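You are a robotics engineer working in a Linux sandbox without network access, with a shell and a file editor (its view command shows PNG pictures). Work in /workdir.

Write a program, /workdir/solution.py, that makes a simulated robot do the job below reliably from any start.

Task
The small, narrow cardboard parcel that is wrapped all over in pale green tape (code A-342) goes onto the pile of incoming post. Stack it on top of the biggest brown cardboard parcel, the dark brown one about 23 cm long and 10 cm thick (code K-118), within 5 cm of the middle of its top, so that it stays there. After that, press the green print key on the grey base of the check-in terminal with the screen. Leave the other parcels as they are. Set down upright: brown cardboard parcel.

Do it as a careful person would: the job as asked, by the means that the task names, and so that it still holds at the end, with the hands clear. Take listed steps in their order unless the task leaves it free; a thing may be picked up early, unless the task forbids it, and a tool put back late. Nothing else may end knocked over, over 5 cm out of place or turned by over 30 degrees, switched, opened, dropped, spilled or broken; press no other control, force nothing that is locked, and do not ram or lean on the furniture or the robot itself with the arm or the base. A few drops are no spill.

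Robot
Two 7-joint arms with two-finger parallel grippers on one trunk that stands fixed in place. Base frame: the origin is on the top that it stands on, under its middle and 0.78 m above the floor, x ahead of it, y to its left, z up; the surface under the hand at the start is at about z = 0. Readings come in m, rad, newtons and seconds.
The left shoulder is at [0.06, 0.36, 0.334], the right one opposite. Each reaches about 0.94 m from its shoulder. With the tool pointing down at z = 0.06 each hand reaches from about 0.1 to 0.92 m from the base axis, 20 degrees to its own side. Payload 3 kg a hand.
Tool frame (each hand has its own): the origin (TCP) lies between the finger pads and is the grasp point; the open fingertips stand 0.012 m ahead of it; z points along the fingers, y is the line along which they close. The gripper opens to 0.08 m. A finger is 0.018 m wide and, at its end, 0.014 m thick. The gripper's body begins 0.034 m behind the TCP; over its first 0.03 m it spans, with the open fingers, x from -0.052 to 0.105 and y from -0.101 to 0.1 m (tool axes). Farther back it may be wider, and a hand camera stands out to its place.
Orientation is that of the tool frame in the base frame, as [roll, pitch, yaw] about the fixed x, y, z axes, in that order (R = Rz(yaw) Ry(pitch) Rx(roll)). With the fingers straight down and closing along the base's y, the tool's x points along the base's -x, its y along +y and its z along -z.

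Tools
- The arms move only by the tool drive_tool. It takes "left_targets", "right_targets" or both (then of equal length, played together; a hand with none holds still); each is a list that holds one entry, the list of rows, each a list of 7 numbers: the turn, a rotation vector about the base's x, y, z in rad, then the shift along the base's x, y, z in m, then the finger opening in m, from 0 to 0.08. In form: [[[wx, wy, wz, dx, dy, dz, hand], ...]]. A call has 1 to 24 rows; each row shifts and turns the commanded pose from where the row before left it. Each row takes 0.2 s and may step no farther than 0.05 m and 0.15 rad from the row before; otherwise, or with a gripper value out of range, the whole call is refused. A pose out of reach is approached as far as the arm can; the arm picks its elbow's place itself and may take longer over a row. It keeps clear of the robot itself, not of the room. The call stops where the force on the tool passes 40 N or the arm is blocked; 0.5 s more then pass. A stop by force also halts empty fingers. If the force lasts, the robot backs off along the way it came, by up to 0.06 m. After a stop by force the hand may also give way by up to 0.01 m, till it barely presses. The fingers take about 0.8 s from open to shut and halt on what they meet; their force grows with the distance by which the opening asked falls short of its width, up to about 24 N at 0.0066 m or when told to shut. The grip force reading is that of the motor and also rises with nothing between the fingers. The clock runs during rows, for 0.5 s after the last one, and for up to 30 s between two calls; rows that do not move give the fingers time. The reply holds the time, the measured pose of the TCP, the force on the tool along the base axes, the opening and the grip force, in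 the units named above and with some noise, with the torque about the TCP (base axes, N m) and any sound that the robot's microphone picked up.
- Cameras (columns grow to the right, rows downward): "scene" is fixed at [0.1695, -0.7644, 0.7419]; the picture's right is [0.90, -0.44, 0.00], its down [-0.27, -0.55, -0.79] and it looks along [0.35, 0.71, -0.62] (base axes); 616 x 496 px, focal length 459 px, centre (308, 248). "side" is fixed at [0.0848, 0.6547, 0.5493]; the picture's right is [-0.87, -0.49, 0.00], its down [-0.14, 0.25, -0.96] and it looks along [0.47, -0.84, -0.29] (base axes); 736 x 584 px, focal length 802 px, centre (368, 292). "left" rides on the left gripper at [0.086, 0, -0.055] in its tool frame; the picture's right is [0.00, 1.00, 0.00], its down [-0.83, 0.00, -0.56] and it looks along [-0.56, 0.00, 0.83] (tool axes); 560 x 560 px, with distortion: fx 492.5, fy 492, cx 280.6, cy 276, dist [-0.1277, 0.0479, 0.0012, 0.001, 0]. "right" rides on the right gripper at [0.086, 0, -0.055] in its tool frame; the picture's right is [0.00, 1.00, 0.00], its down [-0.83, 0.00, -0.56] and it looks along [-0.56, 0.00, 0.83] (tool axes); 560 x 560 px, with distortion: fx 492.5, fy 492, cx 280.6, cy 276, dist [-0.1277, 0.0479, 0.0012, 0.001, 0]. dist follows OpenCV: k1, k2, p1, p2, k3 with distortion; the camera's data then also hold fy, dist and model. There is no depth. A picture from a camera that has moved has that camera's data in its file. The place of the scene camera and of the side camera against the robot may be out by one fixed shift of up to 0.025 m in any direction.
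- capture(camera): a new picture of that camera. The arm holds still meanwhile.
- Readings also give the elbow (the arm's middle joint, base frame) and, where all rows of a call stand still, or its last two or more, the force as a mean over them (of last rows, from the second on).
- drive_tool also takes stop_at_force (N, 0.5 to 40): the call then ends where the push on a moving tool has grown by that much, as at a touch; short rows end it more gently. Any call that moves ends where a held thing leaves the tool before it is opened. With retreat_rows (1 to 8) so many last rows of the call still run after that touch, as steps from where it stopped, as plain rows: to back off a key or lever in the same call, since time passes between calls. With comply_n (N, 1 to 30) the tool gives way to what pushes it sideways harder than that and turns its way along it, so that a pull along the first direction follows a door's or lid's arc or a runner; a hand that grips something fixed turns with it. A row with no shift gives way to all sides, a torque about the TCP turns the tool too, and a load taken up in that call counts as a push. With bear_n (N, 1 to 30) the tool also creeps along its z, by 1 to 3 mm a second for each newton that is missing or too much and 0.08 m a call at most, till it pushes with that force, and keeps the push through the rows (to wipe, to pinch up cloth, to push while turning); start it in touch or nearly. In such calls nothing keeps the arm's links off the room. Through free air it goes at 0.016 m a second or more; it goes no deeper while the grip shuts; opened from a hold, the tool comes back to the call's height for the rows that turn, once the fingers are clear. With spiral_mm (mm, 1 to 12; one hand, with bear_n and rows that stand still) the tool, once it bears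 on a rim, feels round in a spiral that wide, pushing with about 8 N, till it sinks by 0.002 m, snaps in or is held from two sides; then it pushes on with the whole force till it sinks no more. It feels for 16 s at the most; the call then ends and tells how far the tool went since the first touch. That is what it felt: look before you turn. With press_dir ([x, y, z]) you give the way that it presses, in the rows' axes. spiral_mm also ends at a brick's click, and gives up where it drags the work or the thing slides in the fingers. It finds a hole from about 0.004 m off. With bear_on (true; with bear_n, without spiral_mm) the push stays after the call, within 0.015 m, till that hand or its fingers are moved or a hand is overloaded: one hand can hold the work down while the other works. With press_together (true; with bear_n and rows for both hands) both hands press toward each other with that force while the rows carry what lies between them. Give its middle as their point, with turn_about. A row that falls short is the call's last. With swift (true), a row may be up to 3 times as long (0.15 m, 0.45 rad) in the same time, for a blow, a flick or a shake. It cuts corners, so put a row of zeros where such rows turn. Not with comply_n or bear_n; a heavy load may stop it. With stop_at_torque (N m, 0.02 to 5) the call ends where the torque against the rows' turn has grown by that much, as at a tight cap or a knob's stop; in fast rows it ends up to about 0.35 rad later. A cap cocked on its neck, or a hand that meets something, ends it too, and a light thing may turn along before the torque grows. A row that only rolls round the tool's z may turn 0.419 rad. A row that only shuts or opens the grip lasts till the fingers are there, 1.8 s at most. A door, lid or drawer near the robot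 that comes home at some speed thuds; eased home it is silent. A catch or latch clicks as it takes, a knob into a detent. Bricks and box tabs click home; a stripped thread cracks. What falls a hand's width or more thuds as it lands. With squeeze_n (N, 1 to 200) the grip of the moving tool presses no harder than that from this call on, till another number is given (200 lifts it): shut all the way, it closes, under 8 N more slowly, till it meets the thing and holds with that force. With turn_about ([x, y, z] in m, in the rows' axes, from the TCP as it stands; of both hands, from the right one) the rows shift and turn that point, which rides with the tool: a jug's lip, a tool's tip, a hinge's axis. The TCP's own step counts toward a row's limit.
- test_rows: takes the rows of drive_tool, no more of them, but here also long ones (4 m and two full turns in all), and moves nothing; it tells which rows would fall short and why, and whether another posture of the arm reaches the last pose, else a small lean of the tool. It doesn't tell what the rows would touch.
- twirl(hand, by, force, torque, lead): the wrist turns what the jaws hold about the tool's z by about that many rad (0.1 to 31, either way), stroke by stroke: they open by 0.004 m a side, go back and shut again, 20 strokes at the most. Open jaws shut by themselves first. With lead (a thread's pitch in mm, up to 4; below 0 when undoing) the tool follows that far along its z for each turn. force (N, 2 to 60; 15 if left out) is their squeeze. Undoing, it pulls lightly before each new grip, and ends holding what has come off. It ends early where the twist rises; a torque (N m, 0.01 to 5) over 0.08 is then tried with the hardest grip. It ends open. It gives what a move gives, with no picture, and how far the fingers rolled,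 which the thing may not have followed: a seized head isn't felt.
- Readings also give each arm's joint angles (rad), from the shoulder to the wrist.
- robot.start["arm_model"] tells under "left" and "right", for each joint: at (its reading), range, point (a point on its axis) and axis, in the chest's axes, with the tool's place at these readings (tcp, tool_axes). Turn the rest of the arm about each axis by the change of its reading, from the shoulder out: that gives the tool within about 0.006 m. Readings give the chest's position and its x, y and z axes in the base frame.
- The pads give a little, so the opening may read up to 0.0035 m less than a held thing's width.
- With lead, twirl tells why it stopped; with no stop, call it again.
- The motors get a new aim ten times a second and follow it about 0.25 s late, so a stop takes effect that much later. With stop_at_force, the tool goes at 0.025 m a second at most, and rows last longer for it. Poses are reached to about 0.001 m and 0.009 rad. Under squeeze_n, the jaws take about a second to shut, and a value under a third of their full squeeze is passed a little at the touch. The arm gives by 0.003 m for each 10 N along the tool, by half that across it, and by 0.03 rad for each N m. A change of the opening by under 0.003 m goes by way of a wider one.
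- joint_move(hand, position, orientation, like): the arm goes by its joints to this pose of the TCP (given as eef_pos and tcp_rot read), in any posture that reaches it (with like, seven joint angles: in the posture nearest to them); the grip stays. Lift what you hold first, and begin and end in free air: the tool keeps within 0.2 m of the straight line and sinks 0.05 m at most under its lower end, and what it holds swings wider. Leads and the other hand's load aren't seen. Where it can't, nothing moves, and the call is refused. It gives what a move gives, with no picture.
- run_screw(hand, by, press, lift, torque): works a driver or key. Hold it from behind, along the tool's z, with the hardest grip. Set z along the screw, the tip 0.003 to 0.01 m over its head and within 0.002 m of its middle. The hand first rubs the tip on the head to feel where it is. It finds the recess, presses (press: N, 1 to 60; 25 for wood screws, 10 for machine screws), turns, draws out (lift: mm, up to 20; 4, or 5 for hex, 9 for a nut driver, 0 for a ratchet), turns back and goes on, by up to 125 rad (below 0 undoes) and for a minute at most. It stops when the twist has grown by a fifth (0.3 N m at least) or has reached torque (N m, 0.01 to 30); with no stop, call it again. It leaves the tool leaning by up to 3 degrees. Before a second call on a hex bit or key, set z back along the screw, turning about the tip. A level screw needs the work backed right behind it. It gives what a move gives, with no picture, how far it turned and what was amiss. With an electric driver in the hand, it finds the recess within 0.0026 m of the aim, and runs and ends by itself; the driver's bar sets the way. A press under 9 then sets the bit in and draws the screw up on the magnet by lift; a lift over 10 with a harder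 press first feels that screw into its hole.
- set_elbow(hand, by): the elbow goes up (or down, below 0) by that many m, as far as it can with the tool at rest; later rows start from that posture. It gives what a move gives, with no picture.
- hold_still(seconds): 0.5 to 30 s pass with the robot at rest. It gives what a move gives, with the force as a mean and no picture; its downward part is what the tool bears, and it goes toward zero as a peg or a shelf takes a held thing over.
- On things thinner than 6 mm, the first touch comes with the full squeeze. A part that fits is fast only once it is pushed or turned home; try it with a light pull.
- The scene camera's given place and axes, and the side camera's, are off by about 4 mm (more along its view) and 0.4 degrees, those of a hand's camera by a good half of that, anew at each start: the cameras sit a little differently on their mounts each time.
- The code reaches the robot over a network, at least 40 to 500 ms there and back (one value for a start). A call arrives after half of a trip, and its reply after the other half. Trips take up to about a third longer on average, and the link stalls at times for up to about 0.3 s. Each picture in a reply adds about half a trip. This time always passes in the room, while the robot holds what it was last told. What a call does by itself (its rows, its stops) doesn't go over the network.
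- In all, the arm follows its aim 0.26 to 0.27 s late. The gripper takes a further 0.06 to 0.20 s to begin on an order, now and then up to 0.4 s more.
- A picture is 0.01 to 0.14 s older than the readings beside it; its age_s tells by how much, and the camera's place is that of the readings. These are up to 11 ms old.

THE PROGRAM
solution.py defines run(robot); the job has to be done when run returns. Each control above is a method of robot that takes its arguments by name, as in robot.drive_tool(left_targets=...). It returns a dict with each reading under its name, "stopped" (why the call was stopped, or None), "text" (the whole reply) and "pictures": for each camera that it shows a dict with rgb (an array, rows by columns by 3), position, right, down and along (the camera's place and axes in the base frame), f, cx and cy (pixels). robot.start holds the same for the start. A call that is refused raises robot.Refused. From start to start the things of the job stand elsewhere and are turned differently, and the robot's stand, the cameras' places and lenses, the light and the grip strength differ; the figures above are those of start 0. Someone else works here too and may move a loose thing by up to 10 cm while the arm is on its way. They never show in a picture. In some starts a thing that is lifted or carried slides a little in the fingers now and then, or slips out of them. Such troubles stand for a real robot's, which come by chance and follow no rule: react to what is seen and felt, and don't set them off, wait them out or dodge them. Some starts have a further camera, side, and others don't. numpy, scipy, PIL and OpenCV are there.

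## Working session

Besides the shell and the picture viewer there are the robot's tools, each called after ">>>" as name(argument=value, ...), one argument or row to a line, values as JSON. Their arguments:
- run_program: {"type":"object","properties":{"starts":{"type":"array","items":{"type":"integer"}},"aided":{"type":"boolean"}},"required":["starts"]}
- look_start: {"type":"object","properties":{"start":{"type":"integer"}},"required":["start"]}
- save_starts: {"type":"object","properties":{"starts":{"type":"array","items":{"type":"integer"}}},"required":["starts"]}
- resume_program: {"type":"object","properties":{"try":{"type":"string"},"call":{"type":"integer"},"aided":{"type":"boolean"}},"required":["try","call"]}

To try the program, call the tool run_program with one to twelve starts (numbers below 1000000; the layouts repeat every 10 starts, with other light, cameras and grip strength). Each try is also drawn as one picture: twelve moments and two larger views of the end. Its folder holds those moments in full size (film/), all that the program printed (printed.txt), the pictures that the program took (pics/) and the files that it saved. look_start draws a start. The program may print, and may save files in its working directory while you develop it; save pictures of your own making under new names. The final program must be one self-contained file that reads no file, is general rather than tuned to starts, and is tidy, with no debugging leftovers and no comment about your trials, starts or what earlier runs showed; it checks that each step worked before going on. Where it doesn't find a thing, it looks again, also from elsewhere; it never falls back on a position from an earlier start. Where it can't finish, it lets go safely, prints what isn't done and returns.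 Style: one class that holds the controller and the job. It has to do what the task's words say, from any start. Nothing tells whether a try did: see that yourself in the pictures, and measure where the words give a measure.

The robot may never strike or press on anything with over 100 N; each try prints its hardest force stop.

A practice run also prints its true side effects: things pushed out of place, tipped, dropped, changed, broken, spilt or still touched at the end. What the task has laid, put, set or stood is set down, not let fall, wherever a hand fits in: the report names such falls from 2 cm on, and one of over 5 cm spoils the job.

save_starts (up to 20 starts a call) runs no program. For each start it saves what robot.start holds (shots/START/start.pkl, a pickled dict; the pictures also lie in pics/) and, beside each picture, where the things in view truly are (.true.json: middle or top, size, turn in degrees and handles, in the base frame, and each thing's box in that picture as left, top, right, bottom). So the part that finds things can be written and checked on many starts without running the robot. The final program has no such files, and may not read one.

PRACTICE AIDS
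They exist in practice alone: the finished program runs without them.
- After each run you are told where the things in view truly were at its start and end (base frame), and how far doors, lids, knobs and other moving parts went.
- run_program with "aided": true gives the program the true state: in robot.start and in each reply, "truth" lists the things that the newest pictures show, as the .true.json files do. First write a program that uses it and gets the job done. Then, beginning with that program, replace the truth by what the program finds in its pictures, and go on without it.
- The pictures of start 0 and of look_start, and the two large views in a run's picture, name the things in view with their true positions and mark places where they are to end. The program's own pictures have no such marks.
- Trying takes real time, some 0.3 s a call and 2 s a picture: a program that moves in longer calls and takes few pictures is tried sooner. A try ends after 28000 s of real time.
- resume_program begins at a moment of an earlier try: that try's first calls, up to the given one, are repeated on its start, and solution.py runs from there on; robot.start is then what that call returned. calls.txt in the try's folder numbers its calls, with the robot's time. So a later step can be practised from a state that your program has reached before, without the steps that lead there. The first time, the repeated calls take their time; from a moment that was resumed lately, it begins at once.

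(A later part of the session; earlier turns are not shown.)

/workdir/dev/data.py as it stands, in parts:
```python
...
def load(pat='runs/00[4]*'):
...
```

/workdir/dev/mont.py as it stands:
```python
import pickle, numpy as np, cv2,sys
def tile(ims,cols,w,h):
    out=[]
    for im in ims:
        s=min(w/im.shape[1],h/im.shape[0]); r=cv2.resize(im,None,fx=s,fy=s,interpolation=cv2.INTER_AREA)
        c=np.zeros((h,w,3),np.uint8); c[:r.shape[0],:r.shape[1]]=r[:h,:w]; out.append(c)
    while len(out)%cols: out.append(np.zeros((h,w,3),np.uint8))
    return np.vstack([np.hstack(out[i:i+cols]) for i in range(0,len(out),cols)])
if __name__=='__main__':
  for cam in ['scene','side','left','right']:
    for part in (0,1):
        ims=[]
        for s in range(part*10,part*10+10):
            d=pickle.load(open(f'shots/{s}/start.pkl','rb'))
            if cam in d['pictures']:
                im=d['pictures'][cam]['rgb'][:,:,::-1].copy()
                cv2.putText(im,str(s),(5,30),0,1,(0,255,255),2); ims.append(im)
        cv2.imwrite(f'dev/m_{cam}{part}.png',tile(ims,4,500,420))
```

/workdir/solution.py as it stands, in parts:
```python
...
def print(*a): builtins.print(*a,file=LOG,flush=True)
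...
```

```bash
cd /workdir; cat > dev/vision.py <<'E'
"""Stack the green-taped parcel on the big brown parcel, then press the print key."""
from itertools import product
from types import SimpleNamespace

import cv2
import numpy as np
from scipy.optimize import least_squares
from scipy.spatial import ConvexHull
from scipy.spatial.transform import Rotation

UP = np.array([0.0, 0.0, 1.0])

# The things: length, width, height in m.
GREEN = np.array([0.135, 0.067, 0.071])
GREEN_CAP = np.array([0.133, 0.065, 0.010])     # its top, where the tape looks palest
BROWN = np.array([0.228, 0.163, 0.080])
KEY_SIDE = 0.026

CORNERS = np.array(list(product((-0.5, 0.5), repeat=3)))


# ---------------------------------------------------------------- geometry

def level(angle):
    """The level unit vector at an angle from the base's x."""
    return np.array([np.cos(angle), np.sin(angle), 0.0])


def wrap(angle, period=2 * np.pi):
    return (angle + period / 2) % period - period / 2


def camera_axes(pic):
    return np.array([pic["right"], pic["down"], pic["along"]], float)


def lens(pic):
    matrix = np.array([[pic["f"], 0, pic["cx"]], [0, pic.get("fy", pic["f"]), pic["cy"]], [0, 0, 1.0]])
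    return matrix, np.array(pic.get("dist", np.zeros(5)), float)


def undistort(pic, pixels):
    """Pixels as points of the plane 1 m ahead of the camera."""
    return cv2.undistortPoints(np.asarray(pixels, float).reshape(-1, 1, 2), *lens(pic))[:, 0]


def rays(pic, flat):
    return np.column_stack([flat, np.ones(len(flat))]) @ camera_axes(pic)


def at_height(pic, flat, z):
    """Where the rays through these undistorted points pass the height z."""
    ray = rays(pic, flat)
    return pic["position"] + ray * ((z - pic["position"][2]) / np.minimum(ray[:, 2], -0.05))[:, None]


def to_pixels(pic, points):
    local = (np.reshape(points, (-1, 3)) - pic["position"]) @ camera_axes(pic).T
    pixels = cv2.projectPoints(local, np.zeros(3), np.zeros(3), *lens(pic))[0][:, 0]
    pixels[local[:, 2] < 0.01] = -1e3
    return pixels


# ------------------------------------------------------------------ vision

def colours(pic):
    """Per pixel: log ratios of green to red and of green to blue, and brightness."""
    rgb = cv2.GaussianBlur(pic["rgb"].astype(np.float32), (0, 0), 1.2) + 4
    red, green, blue = cv2.split(rgb)
    return np.log(green / red), np.log(green / blue), green


def disc(size):
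    return cv2.getStructuringElement(cv2.MORPH_ELLIPSE, (size, size))


def blobs(mask, least, smooth=5):
    """The connected parts of a mask with at least so many pixels, biggest first."""
    mask = cv2.morphologyEx(mask.astype(np.uint8), cv2.MORPH_OPEN, disc(smooth))
    _, labels, stats, _ = cv2.connectedComponentsWithStats(mask, connectivity=4)
    areas = stats[1:, cv2.CC_STAT_AREA]
    return [labels == i + 1 for i in np.argsort(-areas) if areas[i] >= least]


def outline(pic, blob):
    """A blob's outer contour, undistorted, without the stretches that the frame cuts."""
    contours, _ = cv2.findContours(blob.astype(np.uint8), cv2.RETR_EXTERNAL, cv2.CHAIN_APPROX_NONE)
    pixels = max(contours, key=len)[:, 0]
    pixels = pixels[::max(1, len(pixels) // 160)]
    inside = np.all((pixels > 2) & (pixels < np.array(blob.shape[::-1]) - 3), axis=1)
    flat = undistort(pic, pixels)
    return SimpleNamespace(pic=pic, flat=flat, edge=flat[inside], whole=inside.mean() > 0.97)


def green_outlines(pic):
    """Outlines of the patches that have the colour of the pale green tape."""
    by_red, by_blue, light = colours(pic)
    green = by_red + by_blue
    found = []
    for core in blobs((by_red > 0.05) & (by_red < 0.32) & (by_blue > 0.06) & (green > 0.25)
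                      & (green < 0.5) & (light > 45), 400)[:3]:
        tape = ((by_red > np.median(by_red[core]) - 0.14) & (green > 0.19) & (by_blue > 0.03)
                & (light > 0.55 * np.median(light[core])))
        parts = [part for part in blobs(tape, 400) if (part & core).any()]
        if parts:
            found.append(outline(pic, parts[0]))
    return found


def brown_outlines(pic):
    """Outlines of the patches of dark brown cardboard, biggest first."""
    by_red, by_blue, light = colours(pic)
    warmth = (by_blue - by_red) / 2
    card = (warmth > 0.06) & (warmth < 0.42) & (by_red + by_blue > 0.1) & (by_red < 0.08) & (light < 100)
    card = cv2.morphologyEx(card.astype(np.uint8), cv2.MORPH_CLOSE, disc(5))
    return [outline(pic, part) for part in blobs(card, 3000, smooth=7)[:3]]


def outline_gaps(shape, centre, turn, size):
    """How far (m) each outline point lies outside the silhouette of a box."""
    pic = shape.pic
    local = (centre + (CORNERS * size) @ turn.T - pic["position"]) @ camera_axes(pic).T
    depth = np.maximum(local[:, 2], 0.01)
    sides = ConvexHull(local[:, :2] / depth[:, None]).equations
    return (shape.edge @ sides[:, :2].T + sides[:, 2]).max(axis=1) * depth.mean()


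def fit_box(shapes, centre, yaw, size, slack):
    """The pose of a roughly level box whose silhouette follows the outlines."""
    def turn(p):
        return Rotation.from_euler("xyz", p[3:6]).as_matrix()

    def residuals(p):
        gaps = [outline_gaps(s, p[:3], turn(p), size + p[6:]) for s in shapes]
        gaps = np.concatenate(gaps) / slack
        prior = (p - first) / [0.05, 0.05, 0.02, 0.02, 0.02, 0.5, *(0.006 * size.max() * np.ones(3))]
        return np.concatenate([gaps / (1 + gaps ** 2) ** 0.25, prior])

    first = np.array([*centre, 0, 0, yaw, 0, 0, 0])
    p = least_squares(residuals, first, x_scale=[1, 1, 1, 10, 10, 10, 1, 1, 1], max_nfev=40).x
    size = size + p[6:]
    gaps = np.concatenate([outline_gaps(s, p[:3], turn(p), size) for s in shapes])
    return SimpleNamespace(top=p[:3] + turn(p)[:, 2] * size[2] / 2, yaw=p[5], turn=turn(p), size=size,
                           misfit=np.percentile(np.abs(gaps), 70))


def rough_box(shape, size):
    """A first centre and yaw for a level box, from one outline's apparent size."""
    def spread(z):
        points = at_height(shape.pic, shape.flat, z)[:, :2].astype(np.float32)
        middle, sides, angle = cv2.minAreaRect(points)
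        return middle, sides, np.radians(angle + 90 * (sides[1] > sides[0]))

    eye = shape.pic["position"][2]
    _, sides, _ = spread(0.0)
    z = eye * (1 - np.sqrt(size[0] * size[1] / max(sides[0] * sides[1], 1e-6)))
    z = np.clip(z, 0.0, eye - 0.05)
    middle, _, yaw = spread(z)
    return np.array([*middle, z - size[2] / 2]), yaw


def key_sightings(pic):
    """Undistorted middles of the dull green patches that stand on a grey ground."""
    by_red, by_blue, light = colours(pic)
    green = by_red + by_blue
    found = []
    for patch in blobs((by_red > 0.2) & (green > 0.36) & (by_blue > 0.0) & (light > 25), 120, smooth=3):
        near, far = (cv2.dilate(patch.astype(np.uint8), disc(size)) > 0 for size in (9, 21))
        ring = far & ~near
        grey = (np.abs(green[ring]) < 0.2) & (light[ring] > np.median(light[patch]))
        rows, columns = np.nonzero(patch)
        cut = min(rows.min(), columns.min(), patch.shape[0] - 1 - rows.max(), patch.shape[1] - 1 - columns.max()) < 3
        if grey.mean() > 0.55 and not cut:
            flat = undistort(pic, [[columns.mean(), rows.mean()]])
            found.append(SimpleNamespace(pic=pic, ray=rays(pic, flat)[0], side=np.sqrt(patch.sum()) / pic["f"]))
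    return found
E
cat > dev/tv.py <<'E'
import sys,time; sys.path.insert(0,'dev')
from data import *; from vision import *
D=load('runs/00[46]*')
def gerr(f,g):
    h=np.radians(g['yaw']+90); d=f.top-(np.array(g['centre'])+[0,0,.0355])
    return 'along %5.1f lat %5.1f z %5.1f yaw %5.1f tilt %4.1f misfit %.1f'%(1e3*d@level(h),1e3*d@level(h+np.pi/2),1e3*d[2],np.degrees(wrap(f.yaw-h,np.pi)),np.degrees(np.arccos(f.turn[2,2])),1e3*f.misfit)+' '+str(np.round(f.size*1e3))
prev=None
for s in D:
    if s['tag'] in('survey','hover','close','after','tumbled0') and s['g'] and not(s['run'][-1] in '07' and s['i']>0):
        t=time.time(); o=green_outlines(s['pic'])
        if not o: print(s['run'],s['tag'],'none'); continue
        c,y=rough_box(o[0],GREEN_CAP); f=fit_box(o[:1],c,y,GREEN_CAP,.0015)
        print(s['run'][-2:],s['tag'][:5],s['cam'][0],len(o),int(o[0].whole),gerr(f,s['g']),'%.1fs'%(time.time()-t))
        if s['tag']=='close':
            f=fit_box([prev,o[0]],c,y,GREEN_CAP,.0015); print('      both   ',gerr(f,s['g']))
        prev=o[0]
E
python3 dev/tv.py
```

```text
t0 surve r 1 1 along  -4.2 lat  -1.3 z  -3.6 yaw   0.3 tilt  0.5 misfit 0.8 [133.  65.  10.] 0.1s
t1 surve r 1 1 along   0.4 lat  -1.9 z   4.9 yaw   0.5 tilt  0.5 misfit 0.7 [133.  64.  10.] 0.0s
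t1 hover l 1 1 along  -0.3 lat  -0.8 z  -0.2 yaw   0.7 tilt  0.7 misfit 0.9 [133.  65.  10.] 0.1s
t1 close l 1 1 along   0.2 lat  -0.3 z  -1.4 yaw   0.6 tilt  0.8 misfit 0.9 [133.  66.  10.] 0.1s
      both    along   0.3 lat  -0.7 z  -1.9 yaw   0.7 tilt  1.7 misfit 0.9 [133.  66.  10.]
t2 surve r 1 1 along   4.1 lat  -2.6 z   1.6 yaw   0.3 tilt  1.0 misfit 0.9 [132.  66.  10.] 0.1s
t2 hover l 2 1 along   5.1 lat  -1.4 z   1.3 yaw   0.6 tilt  1.1 misfit 1.1 [133.  65.  10.] 0.1s
t2 close l 2 1 along   1.2 lat  -1.7 z  -1.5 yaw   1.2 tilt  0.3 misfit 1.5 [132.  66.  10.] 0.1s
      both    along   1.8 lat  -1.4 z  -2.6 yaw   0.9 tilt  1.8 misfit 1.5 [132.  67.  10.]
t4 surve r 1 1 along   1.9 lat  -2.8 z   4.1 yaw   0.8 tilt  0.9 misfit 0.9 [132.  66.  10.] 0.0s
t4 hover l 1 1 along  -1.1 lat   2.8 z  -1.1 yaw   0.7 tilt  0.9 misfit 0.9 [133.  65.  10.] 0.1s
t4 close l 1 1 along   0.2 lat   2.4 z  -3.5 yaw   0.5 tilt  0.9 misfit 1.0 [132.  66.  10.] 0.1s
      both    along   0.1 lat   2.6 z  -3.9 yaw   0.7 tilt  1.0 misfit 0.9 [132.  66.  10.]
t4 after l 1 1 along  -8.5 lat  -1.4 z   1.8 yaw   1.1 tilt  2.2 misfit 0.9 [132.  66.  10.] 0.1s
t4 after r 1 1 along   0.3 lat   0.4 z   0.5 yaw  -3.6 tilt  0.5 misfit 4.1 [132.  65.  10.] 0.1s
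t5 surve r 1 1 along   1.1 lat  -3.3 z  -2.3 yaw  -0.1 tilt  0.7 misfit 0.9 [133.  65.  10.] 0.0s
t5 hover l 2 1 along  -3.7 lat   0.5 z  -2.3 yaw  -0.0 tilt  0.8 misfit 0.9 [133.  65.  10.] 0.1s
t5 close l 1 1 along  -2.7 lat   0.5 z  -3.9 yaw  -0.1 tilt  0.7 misfit 1.1 [132.  66.  10.] 0.0s
      both    along  -2.8 lat   0.5 z  -4.4 yaw  -0.0 tilt  1.4 misfit 1.0 [132.  66.  10.]
t5 after l 1 1 along  -8.9 lat  -2.9 z   1.8 yaw   0.9 tilt  2.4 misfit 1.0 [132.  65.  10.] 0.1s
t5 after r 1 1 along   2.4 lat  10.5 z  -6.1 yaw  -2.3 tilt  2.1 misfit 1.4 [133.  65.   9.] 0.1s
t6 surve r 1 1 along  -5.6 lat   0.9 z  -0.6 yaw   0.1 tilt  0.1 misfit 0.9 [133.  65.  10.] 0.1s
t6 hover l 1 1 along   8.1 lat  -1.5 z  -2.6 yaw   0.1 tilt  1.4 misfit 0.9 [133.  65.  10.] 0.1s
t6 close l 2 1 along   3.2 lat  -1.4 z  -5.5 yaw   0.5 tilt  0.3 misfit 1.6 [132.  66.  10.] 0.1s
      both    along   4.8 lat  -1.2 z  -6.8 yaw   0.2 tilt  2.3 misfit 1.7 [132.  66.  11.]
t6 after l 1 1 along  19.4 lat   2.8 z   4.6 yaw  -0.5 tilt  2.1 misfit 0.9 [133.  64.  10.] 0.1s
t6 after r 1 1 along  -4.6 lat -21.5 z  -8.2 yaw  -3.5 tilt  4.2 misfit 0.8 [133.  64.   9.] 0.1s
t7 surve r 1 1 along   4.0 lat  -0.0 z  -5.0 yaw   0.3 tilt  1.9 misfit 1.8 [132.  66.  10.] 0.1s
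t8 surve r 1 1 along   0.3 lat  -3.1 z   2.7 yaw   0.2 tilt  0.9 misfit 0.7 [133.  64.  10.] 0.0s
t8 hover l 1 1 along  -2.3 lat  -0.5 z   0.8 yaw   0.9 tilt  0.8 misfit 0.8 [133.  65.  10.] 0.1s
t8 close l 1 0 along   8.6 lat  -3.5 z  -8.2 yaw   0.6 tilt  0.6 misfit 0.5 [133.  65.  10.] 0.1s
      both    along -149.2 lat  24.1 z 172.5 yaw  -2.4 tilt  0.7 misfit 0.9 [133.  65.  10.]
t8 hover l 1 1 along  -1.4 lat   0.0 z   0.8 yaw   0.3 tilt  0.5 misfit 0.9 [133.  66.  10.] 0.1s
t8 hover l 1 1 along  -2.3 lat  -0.1 z   1.1 yaw   0.5 tilt  0.7 misfit 0.8 [133.  65.  10.] 0.1s
t8 close l 1 1 along  -2.0 lat  -0.3 z  -0.4 yaw   0.6 tilt  0.6 misfit 0.9 [132.  66.  10.] 0.1s
      both    along  -2.0 lat  -0.2 z  -0.4 yaw   0.6 tilt  0.8 misfit 0.9 [132.  66.  10.]
t4 surve r 1 1 along   1.9 lat  -3.1 z   3.6 yaw   0.7 tilt  0.9 misfit 0.9 [132.  66.  10.] 0.0s
t4 hover l 1 1 along   0.0 lat   2.9 z  -2.4 yaw   0.5 tilt  0.5 misfit 1.0 [132.  66.  10.] 0.1s
t4 tumbl r 1 1 along   3.0 lat  -1.7 z  -0.3 yaw   0.5 tilt  0.5 misfit 0.9 [133.  65.  10.] 0.1s
t4 tumbl r 1 0 along   8.3 lat  -0.7 z   7.7 yaw   1.2 tilt  1.0 misfit 0.9 [133.  65.  10.] 0.1s
t4 tumbl r 1 0 along   1.1 lat  -1.0 z   4.6 yaw   0.7 tilt  0.5 misfit 0.5 [133.  65.  10.] 0.1s
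t4 hover l 1 1 along   0.0 lat   2.8 z  -1.9 yaw   0.9 tilt  0.9 misfit 0.8 [132.  66.  10.] 0.1s
t4 hover l 1 1 along   0.3 lat   2.7 z  -2.7 yaw   0.4 tilt  1.4 misfit 1.0 [132.  66.  10.] 0.1s
```

```bash
cd /workdir; cat >> dev/vision.py <<'E'


def mount_offset(pics):
    """How far (m) a hand camera sits to the right of its given place, judged by the open pads.

    The pads stay dark in all pictures, whatever lies behind them. None if they aren't clear.
    """
    light = cv2.GaussianBlur(np.max([pic["rgb"].max(axis=2) for pic in pics], axis=0).astype(np.float32), (0, 0), 1.5)
    height, width = light.shape
    band = light[int(0.74 * height):int(0.88 * height)]
    ground = np.median(band[:, int(0.3 * width):int(0.7 * width)])
    dark = band < (ground + np.percentile(band, 5)) / 2
    tips = []
    for columns in (np.arange(width // 2, 0, -1), np.arange(width // 2, width)):
        reach = np.where(dark[:, columns].any(axis=1), dark[:, columns].argmax(axis=1), width)
        rows = np.argsort(reach)[:12]
        tips.append([width // 2 + np.sign(columns[1] - columns[0]) * reach[rows].mean(), 0.74 * height + rows.mean()])
    (left, left_row), (right, right_row) = undistort(pics[0], tips)
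    depth = 0.08 / (right - left)
    offset = -depth * (left + right) / 2
    return offset, depth, left_row, right_row
E
cat > dev/tv2.py <<'E'
import sys,time; sys.path.insert(0,'dev')
from data import *; from vision import *
D=load('runs/00[4]*')
def berr(f,g):
    d=f.top-(np.array(g['centre'])+[0,.002,.042])
    return 'err %s yaw %5.1f tilt %4.1f misfit %.1f'%(np.round(d*1e3),np.degrees(wrap(f.yaw-np.radians(g['yaw']+90),np.pi)),np.degrees(np.arccos(f.turn[2,2])),1e3*f.misfit)+' '+str(np.round(f.size*1e3))
runs=sorted({s['run'] for s in D}); ims=[]
for r in runs:
    S=[s for s in D if s['run']==r]
    for cam in('left','right'):
        st=pickle.load(open(f'shots/{r[9:]}/start.pkl','rb'))
        print(r,cam,np.round(mount_offset([st['pictures'][cam]]+[s['pic'] for s in S if s['cam']==cam and s['tag'] in('pile','survey')][:2]),4))
    P=[s for s in S if s['tag']=='pile']; os_=[brown_outlines(s['pic'])[0] for s in P]
    c,y=rough_box(os_[0],BROWN); f=fit_box(os_,c,y,BROWN,.003); print('   brown',np.round(c,3),berr(f,P[0]['b']))
    for s in S:
        if s['tag'] in('watch','after','pile'):
            os_=brown_outlines(s['pic'])
            if s['tag']!='pile':
                f2=fit_box(os_[:1],f.top-UP*.04,f.yaw,BROWN,.003); print('   ',s['tag'],s['cam'],berr(f2,P[0]['b']))
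            if r[-1] in '04':
                im=s['pic']['rgb'][:,:,::-1].copy()
                for o in os_:
                    for u in to_pixels(s['pic'],s['pic']['position']+rays(s['pic'],o.edge)): cv2.circle(im,tuple(np.round(u).astype(int)),2,(0,0,255),-1)
                ims.append(im)
    for s in S:
        if s['tag'] in('key','survey'):
            ks=key_sightings(s['pic']); k=np.array(s['k']['centre'])+[0,0,.005]; o=[]
            for q in ks:
                t=(k[2]-q.pic['position'][2])/q.ray[2]; o.append((np.round(1e3*(q.pic['position']+t*q.ray-k)[:2]),round(1e3*q.side*t,1)))
            print('   ',s['tag'],o)
cv2.imwrite('dev/v.png',tile(ims,4,400,400))
E
python3 dev/tv2.py | sed 's/np.float64//g; s/array//g'
```

```text
004_start0 left [0.0011 0.11   0.3451 0.3451]
004_start0 right [-1.000e-04  1.097e-01  3.386e-01  3.422e-01]
   brown [0.578 0.174 0.22 ] err [-4. -1. -3.] yaw  -0.7 tilt  1.0 misfit 25.7 [226. 156.  76.]
    survey [(([-6., -4.]), (23.4))]
    survey [(([-6., -4.]), (23.7))]
004_start1 left [1.000e-04 1.075e-01 3.839e-01 3.832e-01]
004_start1 right [0.0075 0.9004 0.3207 0.2954]
   brown [0.579 0.22  0.227] err [-2. -1.  0.] yaw  -0.8 tilt  0.6 misfit 2.7 [228. 164.  79.]
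    survey [(([-2., -1.]), (22.1))]
004_start2 left [-0.001   0.1051  0.3816  0.3793]
004_start2 right [-0.0014  0.1042  0.3586  0.3574]
   brown [0.578 0.223 0.226] err [-5.  3.  2.] yaw  -0.5 tilt  1.2 misfit 11.2 [226. 158.  77.]
    survey [(([-5.,  0.]), (22.1))]
004_start4 left [-0.0025  0.1077  0.3595  0.3602]
004_start4 right [0.0116 0.9102 0.2955 0.2954]
   brown [0.577 0.224 0.225] err [-5.  4.  0.] yaw  -0.5 tilt  0.5 misfit 9.1 [226. 160.  77.]
    watch right err [-4. -9.  2.] yaw  -0.3 tilt  2.0 misfit 1.3 [227. 164.  81.]
    after left err [-9.  1.  7.] yaw  -1.4 tilt  2.4 misfit 42.1 [227. 158.  78.]
    after right err [-5. -7. -1.] yaw   0.4 tilt  1.2 misfit 6.9 [227. 163.  79.]
    survey [(([-2., -3.]), (22.6))]
    key [(([-3., -2.]), (23.2))]
    key [(([-3., -1.]), (23.5))]
004_start5 left [-0.017   0.1497  0.3194  0.3426]
004_start5 right [-0.0005  0.1076  0.3428  0.3454]
   brown [0.577 0.222 0.222] err [-6.  2. -1.] yaw  -0.5 tilt  2.1 misfit 12.1 [226. 157.  77.]
    watch right err [ -3. -10.   0.] yaw  -0.5 tilt  2.2 misfit 1.4 [227. 164.  81.]
    after left err [-8. -0.  4.] yaw  -2.0 tilt  2.3 misfit 22.2 [227. 158.  78.]
    after right err [-3. -8. -4.] yaw  -0.0 tilt  1.1 misfit 7.5 [226. 163.  79.]
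    survey [(([-3., -5.]), (22.9))]
    key [(([-4., -3.]), (23.2))]
    key [(([-6., -1.]), (22.9))]
004_start6 left [-0.0013  0.1079  0.3376  0.337 ]
004_start6 right [0.0019 0.1076 0.3721 0.3705]
   brown [0.575 0.223 0.221] err [-8.  4. -3.] yaw  -0.8 tilt  1.2 misfit 11.9 [226. 158.  77.]
    watch right err [ 0. -6. -2.] yaw  -1.2 tilt  1.9 misfit 2.8 [226. 164.  81.]
    after left err [-10.   1.   3.] yaw  -1.7 tilt  1.8 misfit 21.6 [227. 158.  78.]
    after right err [ -1. -10.   0.] yaw  -0.2 tilt  0.7 misfit 29.9 [224. 163.  78.]
    survey [(([-3., -6.]), (22.4))]
    key [(([-3., -5.]), (22.6))]
    key [(([-4., -3.]), (22.7))]
004_start7 left [-0.0099  0.1289  0.2974  0.4008]
004_start7 right [0.0035 0.1071 0.3525 0.3602]
   brown [0.578 0.221 0.229] err [-4.  2.  5.] yaw  -0.2 tilt  1.9 misfit 13.3 [226. 157.  77.]
    survey [(([-3., -5.]), (22.6))]
    survey []
004_start8 left [0.0005 0.1052 0.3749 0.3717]
004_start8 right [   inf    inf 0.2953 0.2953]
   brown [0.574 0.261 0.234] err [-3. -1.  3.] yaw  -0.5 tilt  1.3 misfit 3.4 [227. 163.  80.]
    survey [(([-3., -0.]), (22.7))]/workdir/dev/vision.py:195: RuntimeWarning: divide by zero encountered in scalar divide
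  depth = 0.08 / (right - left)
```

View /workdir/dev/v.png

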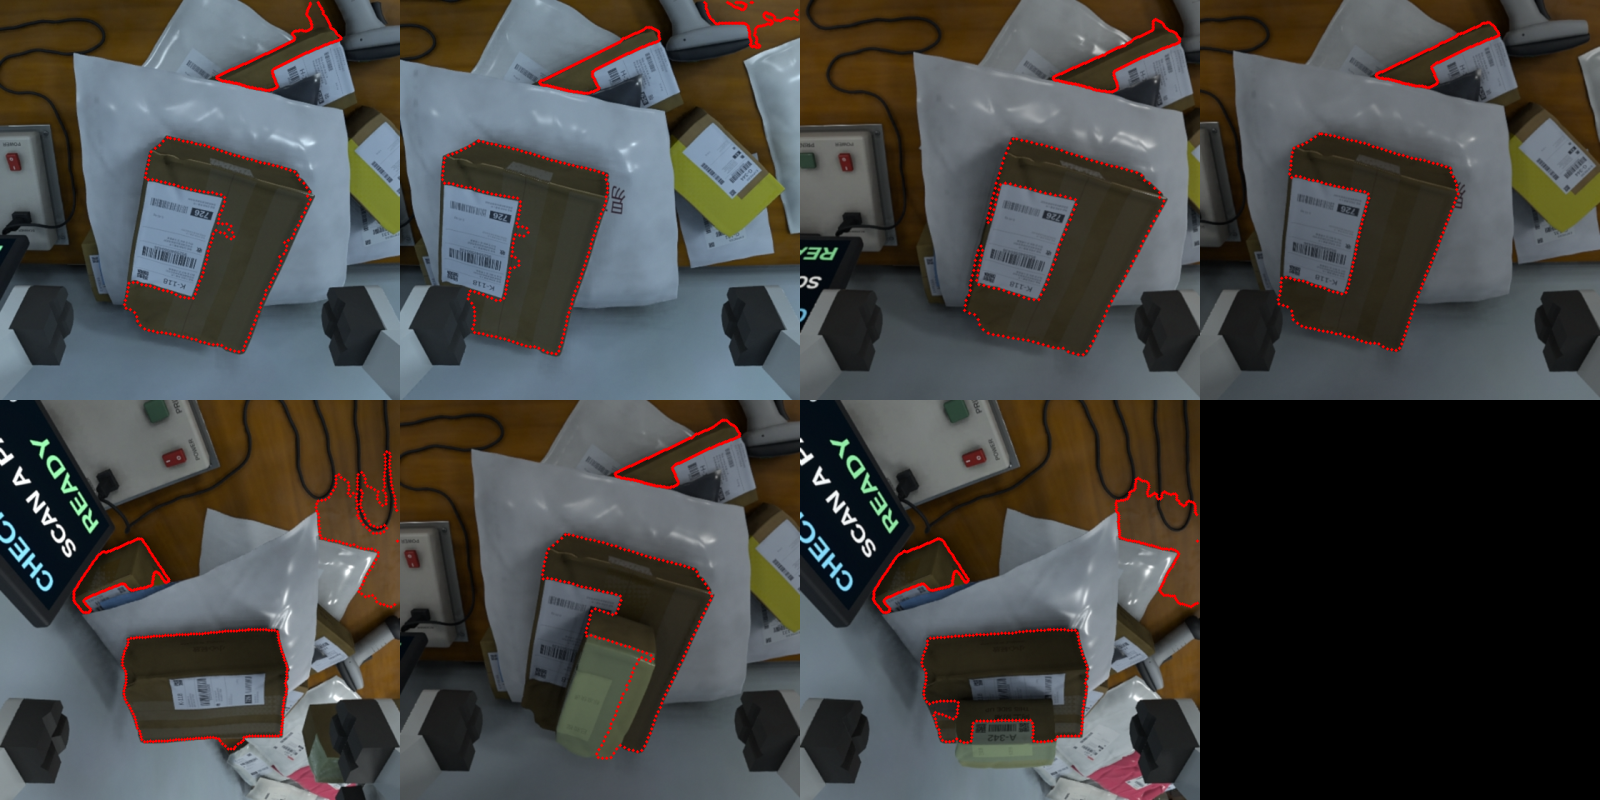

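```bash
cd /workdir && ls . dev runs && cat dev/vision.py
```

```text
.:
dev
pics
runs
shots
solution.py
start0

dev:
aided1.py
data.py
kin.py
m_left0.png
m_left1.png
m_right0.png
m_right1.png
m_scene0.png
m_scene1.png
m_side0.png
m_side1.png
mont.py
show.py
summ.py
tv.py
tv2.py
v.png
vision.py
xhead.py

runs:
002_start3
003_start3
004_start0
004_start1
004_start2
004_start4
004_start5
004_start6
004_start7
004_start8
005_start1
006_start4
007_start1
"""Stack the green-taped parcel on the big brown parcel, then press the print key."""
from itertools import product
from types import SimpleNamespace

import cv2
import numpy as np
from scipy.optimize import least_squares
from scipy.spatial import ConvexHull
from scipy.spatial.transform import Rotation

UP = np.array([0.0, 0.0, 1.0])

# The things: length, width, height in m.
GREEN = np.array([0.135, 0.067, 0.071])
GREEN_CAP = np.array([0.133, 0.065, 0.010])     # its top, where the tape looks palest
BROWN = np.array([0.228, 0.163, 0.080])
KEY_SIDE = 0.026

CORNERS = np.array(list(product((-0.5, 0.5), repeat=3)))


# ---------------------------------------------------------------- geometry

def level(angle):
    """The level unit vector at an angle from the base's x."""
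    return np.array([np.cos(angle), np.sin(angle), 0.0])


def wrap(angle, period=2 * np.pi):
    return (angle + period / 2) % period - period / 2


def camera_axes(pic):
    return np.array([pic["right"], pic["down"], pic["along"]], float)


def lens(pic):
    matrix = np.array([[pic["f"], 0, pic["cx"]], [0, pic.get("fy", pic["f"]), pic["cy"]], [0, 0, 1.0]])
    return matrix, np.array(pic.get("dist", np.zeros(5)), float)


def undistort(pic, pixels):
    """Pixels as points of the plane 1 m ahead of the camera."""
    return cv2.undistortPoints(np.asarray(pixels, float).reshape(-1, 1, 2), *lens(pic))[:, 0]


def rays(pic, flat):
    return np.column_stack([flat, np.ones(len(flat))]) @ camera_axes(pic)


def at_height(pic, flat, z):
    """Where the rays through these undistorted points pass the height z."""
    ray = rays(pic, flat)
    return pic["position"] + ray * ((z - pic["position"][2]) / np.minimum(ray[:, 2], -0.05))[:, None]


def to_pixels(pic, points):
    local = (np.reshape(points, (-1, 3)) - pic["position"]) @ camera_axes(pic).T
    pixels = cv2.projectPoints(local, np.zeros(3), np.zeros(3), *lens(pic))[0][:, 0]
    pixels[local[:, 2] < 0.01] = -1e3
    return pixels


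# ------------------------------------------------------------------ vision

def colours(pic):
    """Per pixel: log ratios of green to red and of green to blue, and brightness."""
    rgb = cv2.GaussianBlur(pic["rgb"].astype(np.float32), (0, 0), 1.2) + 4
    red, green, blue = cv2.split(rgb)
    return np.log(green / red), np.log(green / blue), green


def disc(size):
    return cv2.getStructuringElement(cv2.MORPH_ELLIPSE, (size, size))


def blobs(mask, least, smooth=5):
    """The connected parts of a mask with at least so many pixels, biggest first."""
    mask = cv2.morphologyEx(mask.astype(np.uint8), cv2.MORPH_OPEN, disc(smooth))
    _, labels, stats, _ = cv2.connectedComponentsWithStats(mask, connectivity=4)
    areas = stats[1:, cv2.CC_STAT_AREA]
    return [labels == i + 1 for i in np.argsort(-areas) if areas[i] >= least]


def outline(pic, blob):
    """A blob's outer contour, undistorted, without the stretches that the frame cuts."""
    contours, _ = cv2.findContours(blob.astype(np.uint8), cv2.RETR_EXTERNAL, cv2.CHAIN_APPROX_NONE)
    pixels = max(contours, key=len)[:, 0]
    pixels = pixels[::max(1, len(pixels) // 160)]
    inside = np.all((pixels > 2) & (pixels < np.array(blob.shape[::-1]) - 3), axis=1)
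    flat = undistort(pic, pixels)
    return SimpleNamespace(pic=pic, flat=flat, edge=flat[inside], whole=inside.mean() > 0.97)


def green_outlines(pic):
    """Outlines of the patches that have the colour of the pale green tape."""
    by_red, by_blue, light = colours(pic)
    green = by_red + by_blue
    found = []
    for core in blobs((by_red > 0.05) & (by_red < 0.32) & (by_blue > 0.06) & (green > 0.25)
                      & (green < 0.5) & (light > 45), 400)[:3]:
        tape = ((by_red > np.median(by_red[core]) - 0.14) & (green > 0.19) & (by_blue > 0.03)
                & (light > 0.55 * np.median(light[core])))
        parts = [part for part in blobs(tape, 400) if (part & core).any()]
        if parts:
            found.append(outline(pic, parts[0]))
    return found


def brown_outlines(pic):
    """Outlines of the patches of dark brown cardboard, biggest first."""
    by_red, by_blue, light = colours(pic)
    warmth = (by_blue - by_red) / 2
    card = (warmth > 0.06) & (warmth < 0.42) & (by_red + by_blue > 0.1) & (by_red < 0.08) & (light < 100)
    card = cv2.morphologyEx(card.astype(np.uint8), cv2.MORPH_CLOSE, disc(5))
    return [outline(pic, part) for part in blobs(card, 3000, smooth=7)[:3]]


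def outline_gaps(shape, centre, turn, size):
    """How far (m) each outline point lies outside the silhouette of a box."""
    pic = shape.pic
    local = (centre + (CORNERS * size) @ turn.T - pic["position"]) @ camera_axes(pic).T
    depth = np.maximum(local[:, 2], 0.01)
    sides = ConvexHull(local[:, :2] / depth[:, None]).equations
    return (shape.edge @ sides[:, :2].T + sides[:, 2]).max(axis=1) * depth.mean()


def fit_box(shapes, centre, yaw, size, slack):
    """The pose of a roughly level box whose silhouette follows the outlines."""
    def turn(p):
        return Rotation.from_euler("xyz", p[3:6]).as_matrix()

    def residuals(p):
        gaps = [outline_gaps(s, p[:3], turn(p), size + p[6:]) for s in shapes]
        gaps = np.concatenate(gaps) / slack
        prior = (p - first) / [0.05, 0.05, 0.02, 0.02, 0.02, 0.5, *(0.006 * size.max() * np.ones(3))]
        return np.concatenate([gaps / (1 + gaps ** 2) ** 0.25, prior])

    first = np.array([*centre, 0, 0, yaw, 0, 0, 0])
    p = least_squares(residuals, first, x_scale=[1, 1, 1, 10, 10, 10, 1, 1, 1], max_nfev=40).x
    size = size + p[6:]
    gaps = np.concatenate([outline_gaps(s, p[:3], turn(p), size) for s in shapes])
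    return SimpleNamespace(top=p[:3] + turn(p)[:, 2] * size[2] / 2, yaw=p[5], turn=turn(p), size=size,
                           misfit=np.percentile(np.abs(gaps), 70))


def rough_box(shape, size):
    """A first centre and yaw for a level box, from one outline's apparent size."""
    def spread(z):
        points = at_height(shape.pic, shape.flat, z)[:, :2].astype(np.float32)
        middle, sides, angle = cv2.minAreaRect(points)
        return middle, sides, np.radians(angle + 90 * (sides[1] > sides[0]))

    eye = shape.pic["position"][2]
    _, sides, _ = spread(0.0)
    z = eye * (1 - np.sqrt(size[0] * size[1] / max(sides[0] * sides[1], 1e-6)))
    z = np.clip(z, 0.0, eye - 0.05)
    middle, _, yaw = spread(z)
    return np.array([*middle, z - size[2] / 2]), yaw


def key_sightings(pic):
    """Undistorted middles of the dull green patches that stand on a grey ground."""
    by_red, by_blue, light = colours(pic)
    green = by_red + by_blue
    found = []
    for patch in blobs((by_red > 0.2) & (green > 0.36) & (by_blue > 0.0) & (light > 25), 120, smooth=3):
        near, far = (cv2.dilate(patch.astype(np.uint8), disc(size)) > 0 for size in (9, 21))
        ring = far & ~near
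        grey = (np.abs(green[ring]) < 0.2) & (light[ring] > np.median(light[patch]))
        rows, columns = np.nonzero(patch)
        cut = min(rows.min(), columns.min(), patch.shape[0] - 1 - rows.max(), patch.shape[1] - 1 - columns.max()) < 3
        if grey.mean() > 0.55 and not cut:
            flat = undistort(pic, [[columns.mean(), rows.mean()]])
            found.append(SimpleNamespace(pic=pic, ray=rays(pic, flat)[0], side=np.sqrt(patch.sum()) / pic["f"]))
    return found


def mount_offset(pics):
    """How far (m) a hand camera sits to the right of its given place, judged by the open pads.

    The pads stay dark in all pictures, whatever lies behind them. None if they aren't clear.
    """
    light = cv2.GaussianBlur(np.max([pic["rgb"].max(axis=2) for pic in pics], axis=0).astype(np.float32), (0, 0), 1.5)
    height, width = light.shape
    band = light[int(0.74 * height):int(0.88 * height)]
    ground = np.median(band[:, int(0.3 * width):int(0.7 * width)])
    dark = band < (ground + np.percentile(band, 5)) / 2
    tips = []
    for columns in (np.arange(width // 2, 0, -1), np.arange(width // 2, width)):
        reach = np.where(dark[:, columns].any(axis=1), dark[:, columns].argmax(axis=1), width)
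        rows = np.argsort(reach)[:12]
        tips.append([width // 2 + np.sign(columns[1] - columns[0]) * reach[rows].mean(), 0.74 * height + rows.mean()])
    (left, left_row), (right, right_row) = undistort(pics[0], tips)
    depth = 0.08 / (right - left)
    offset = -depth * (left + right) / 2
    return offset, depth, left_row, right_row
```

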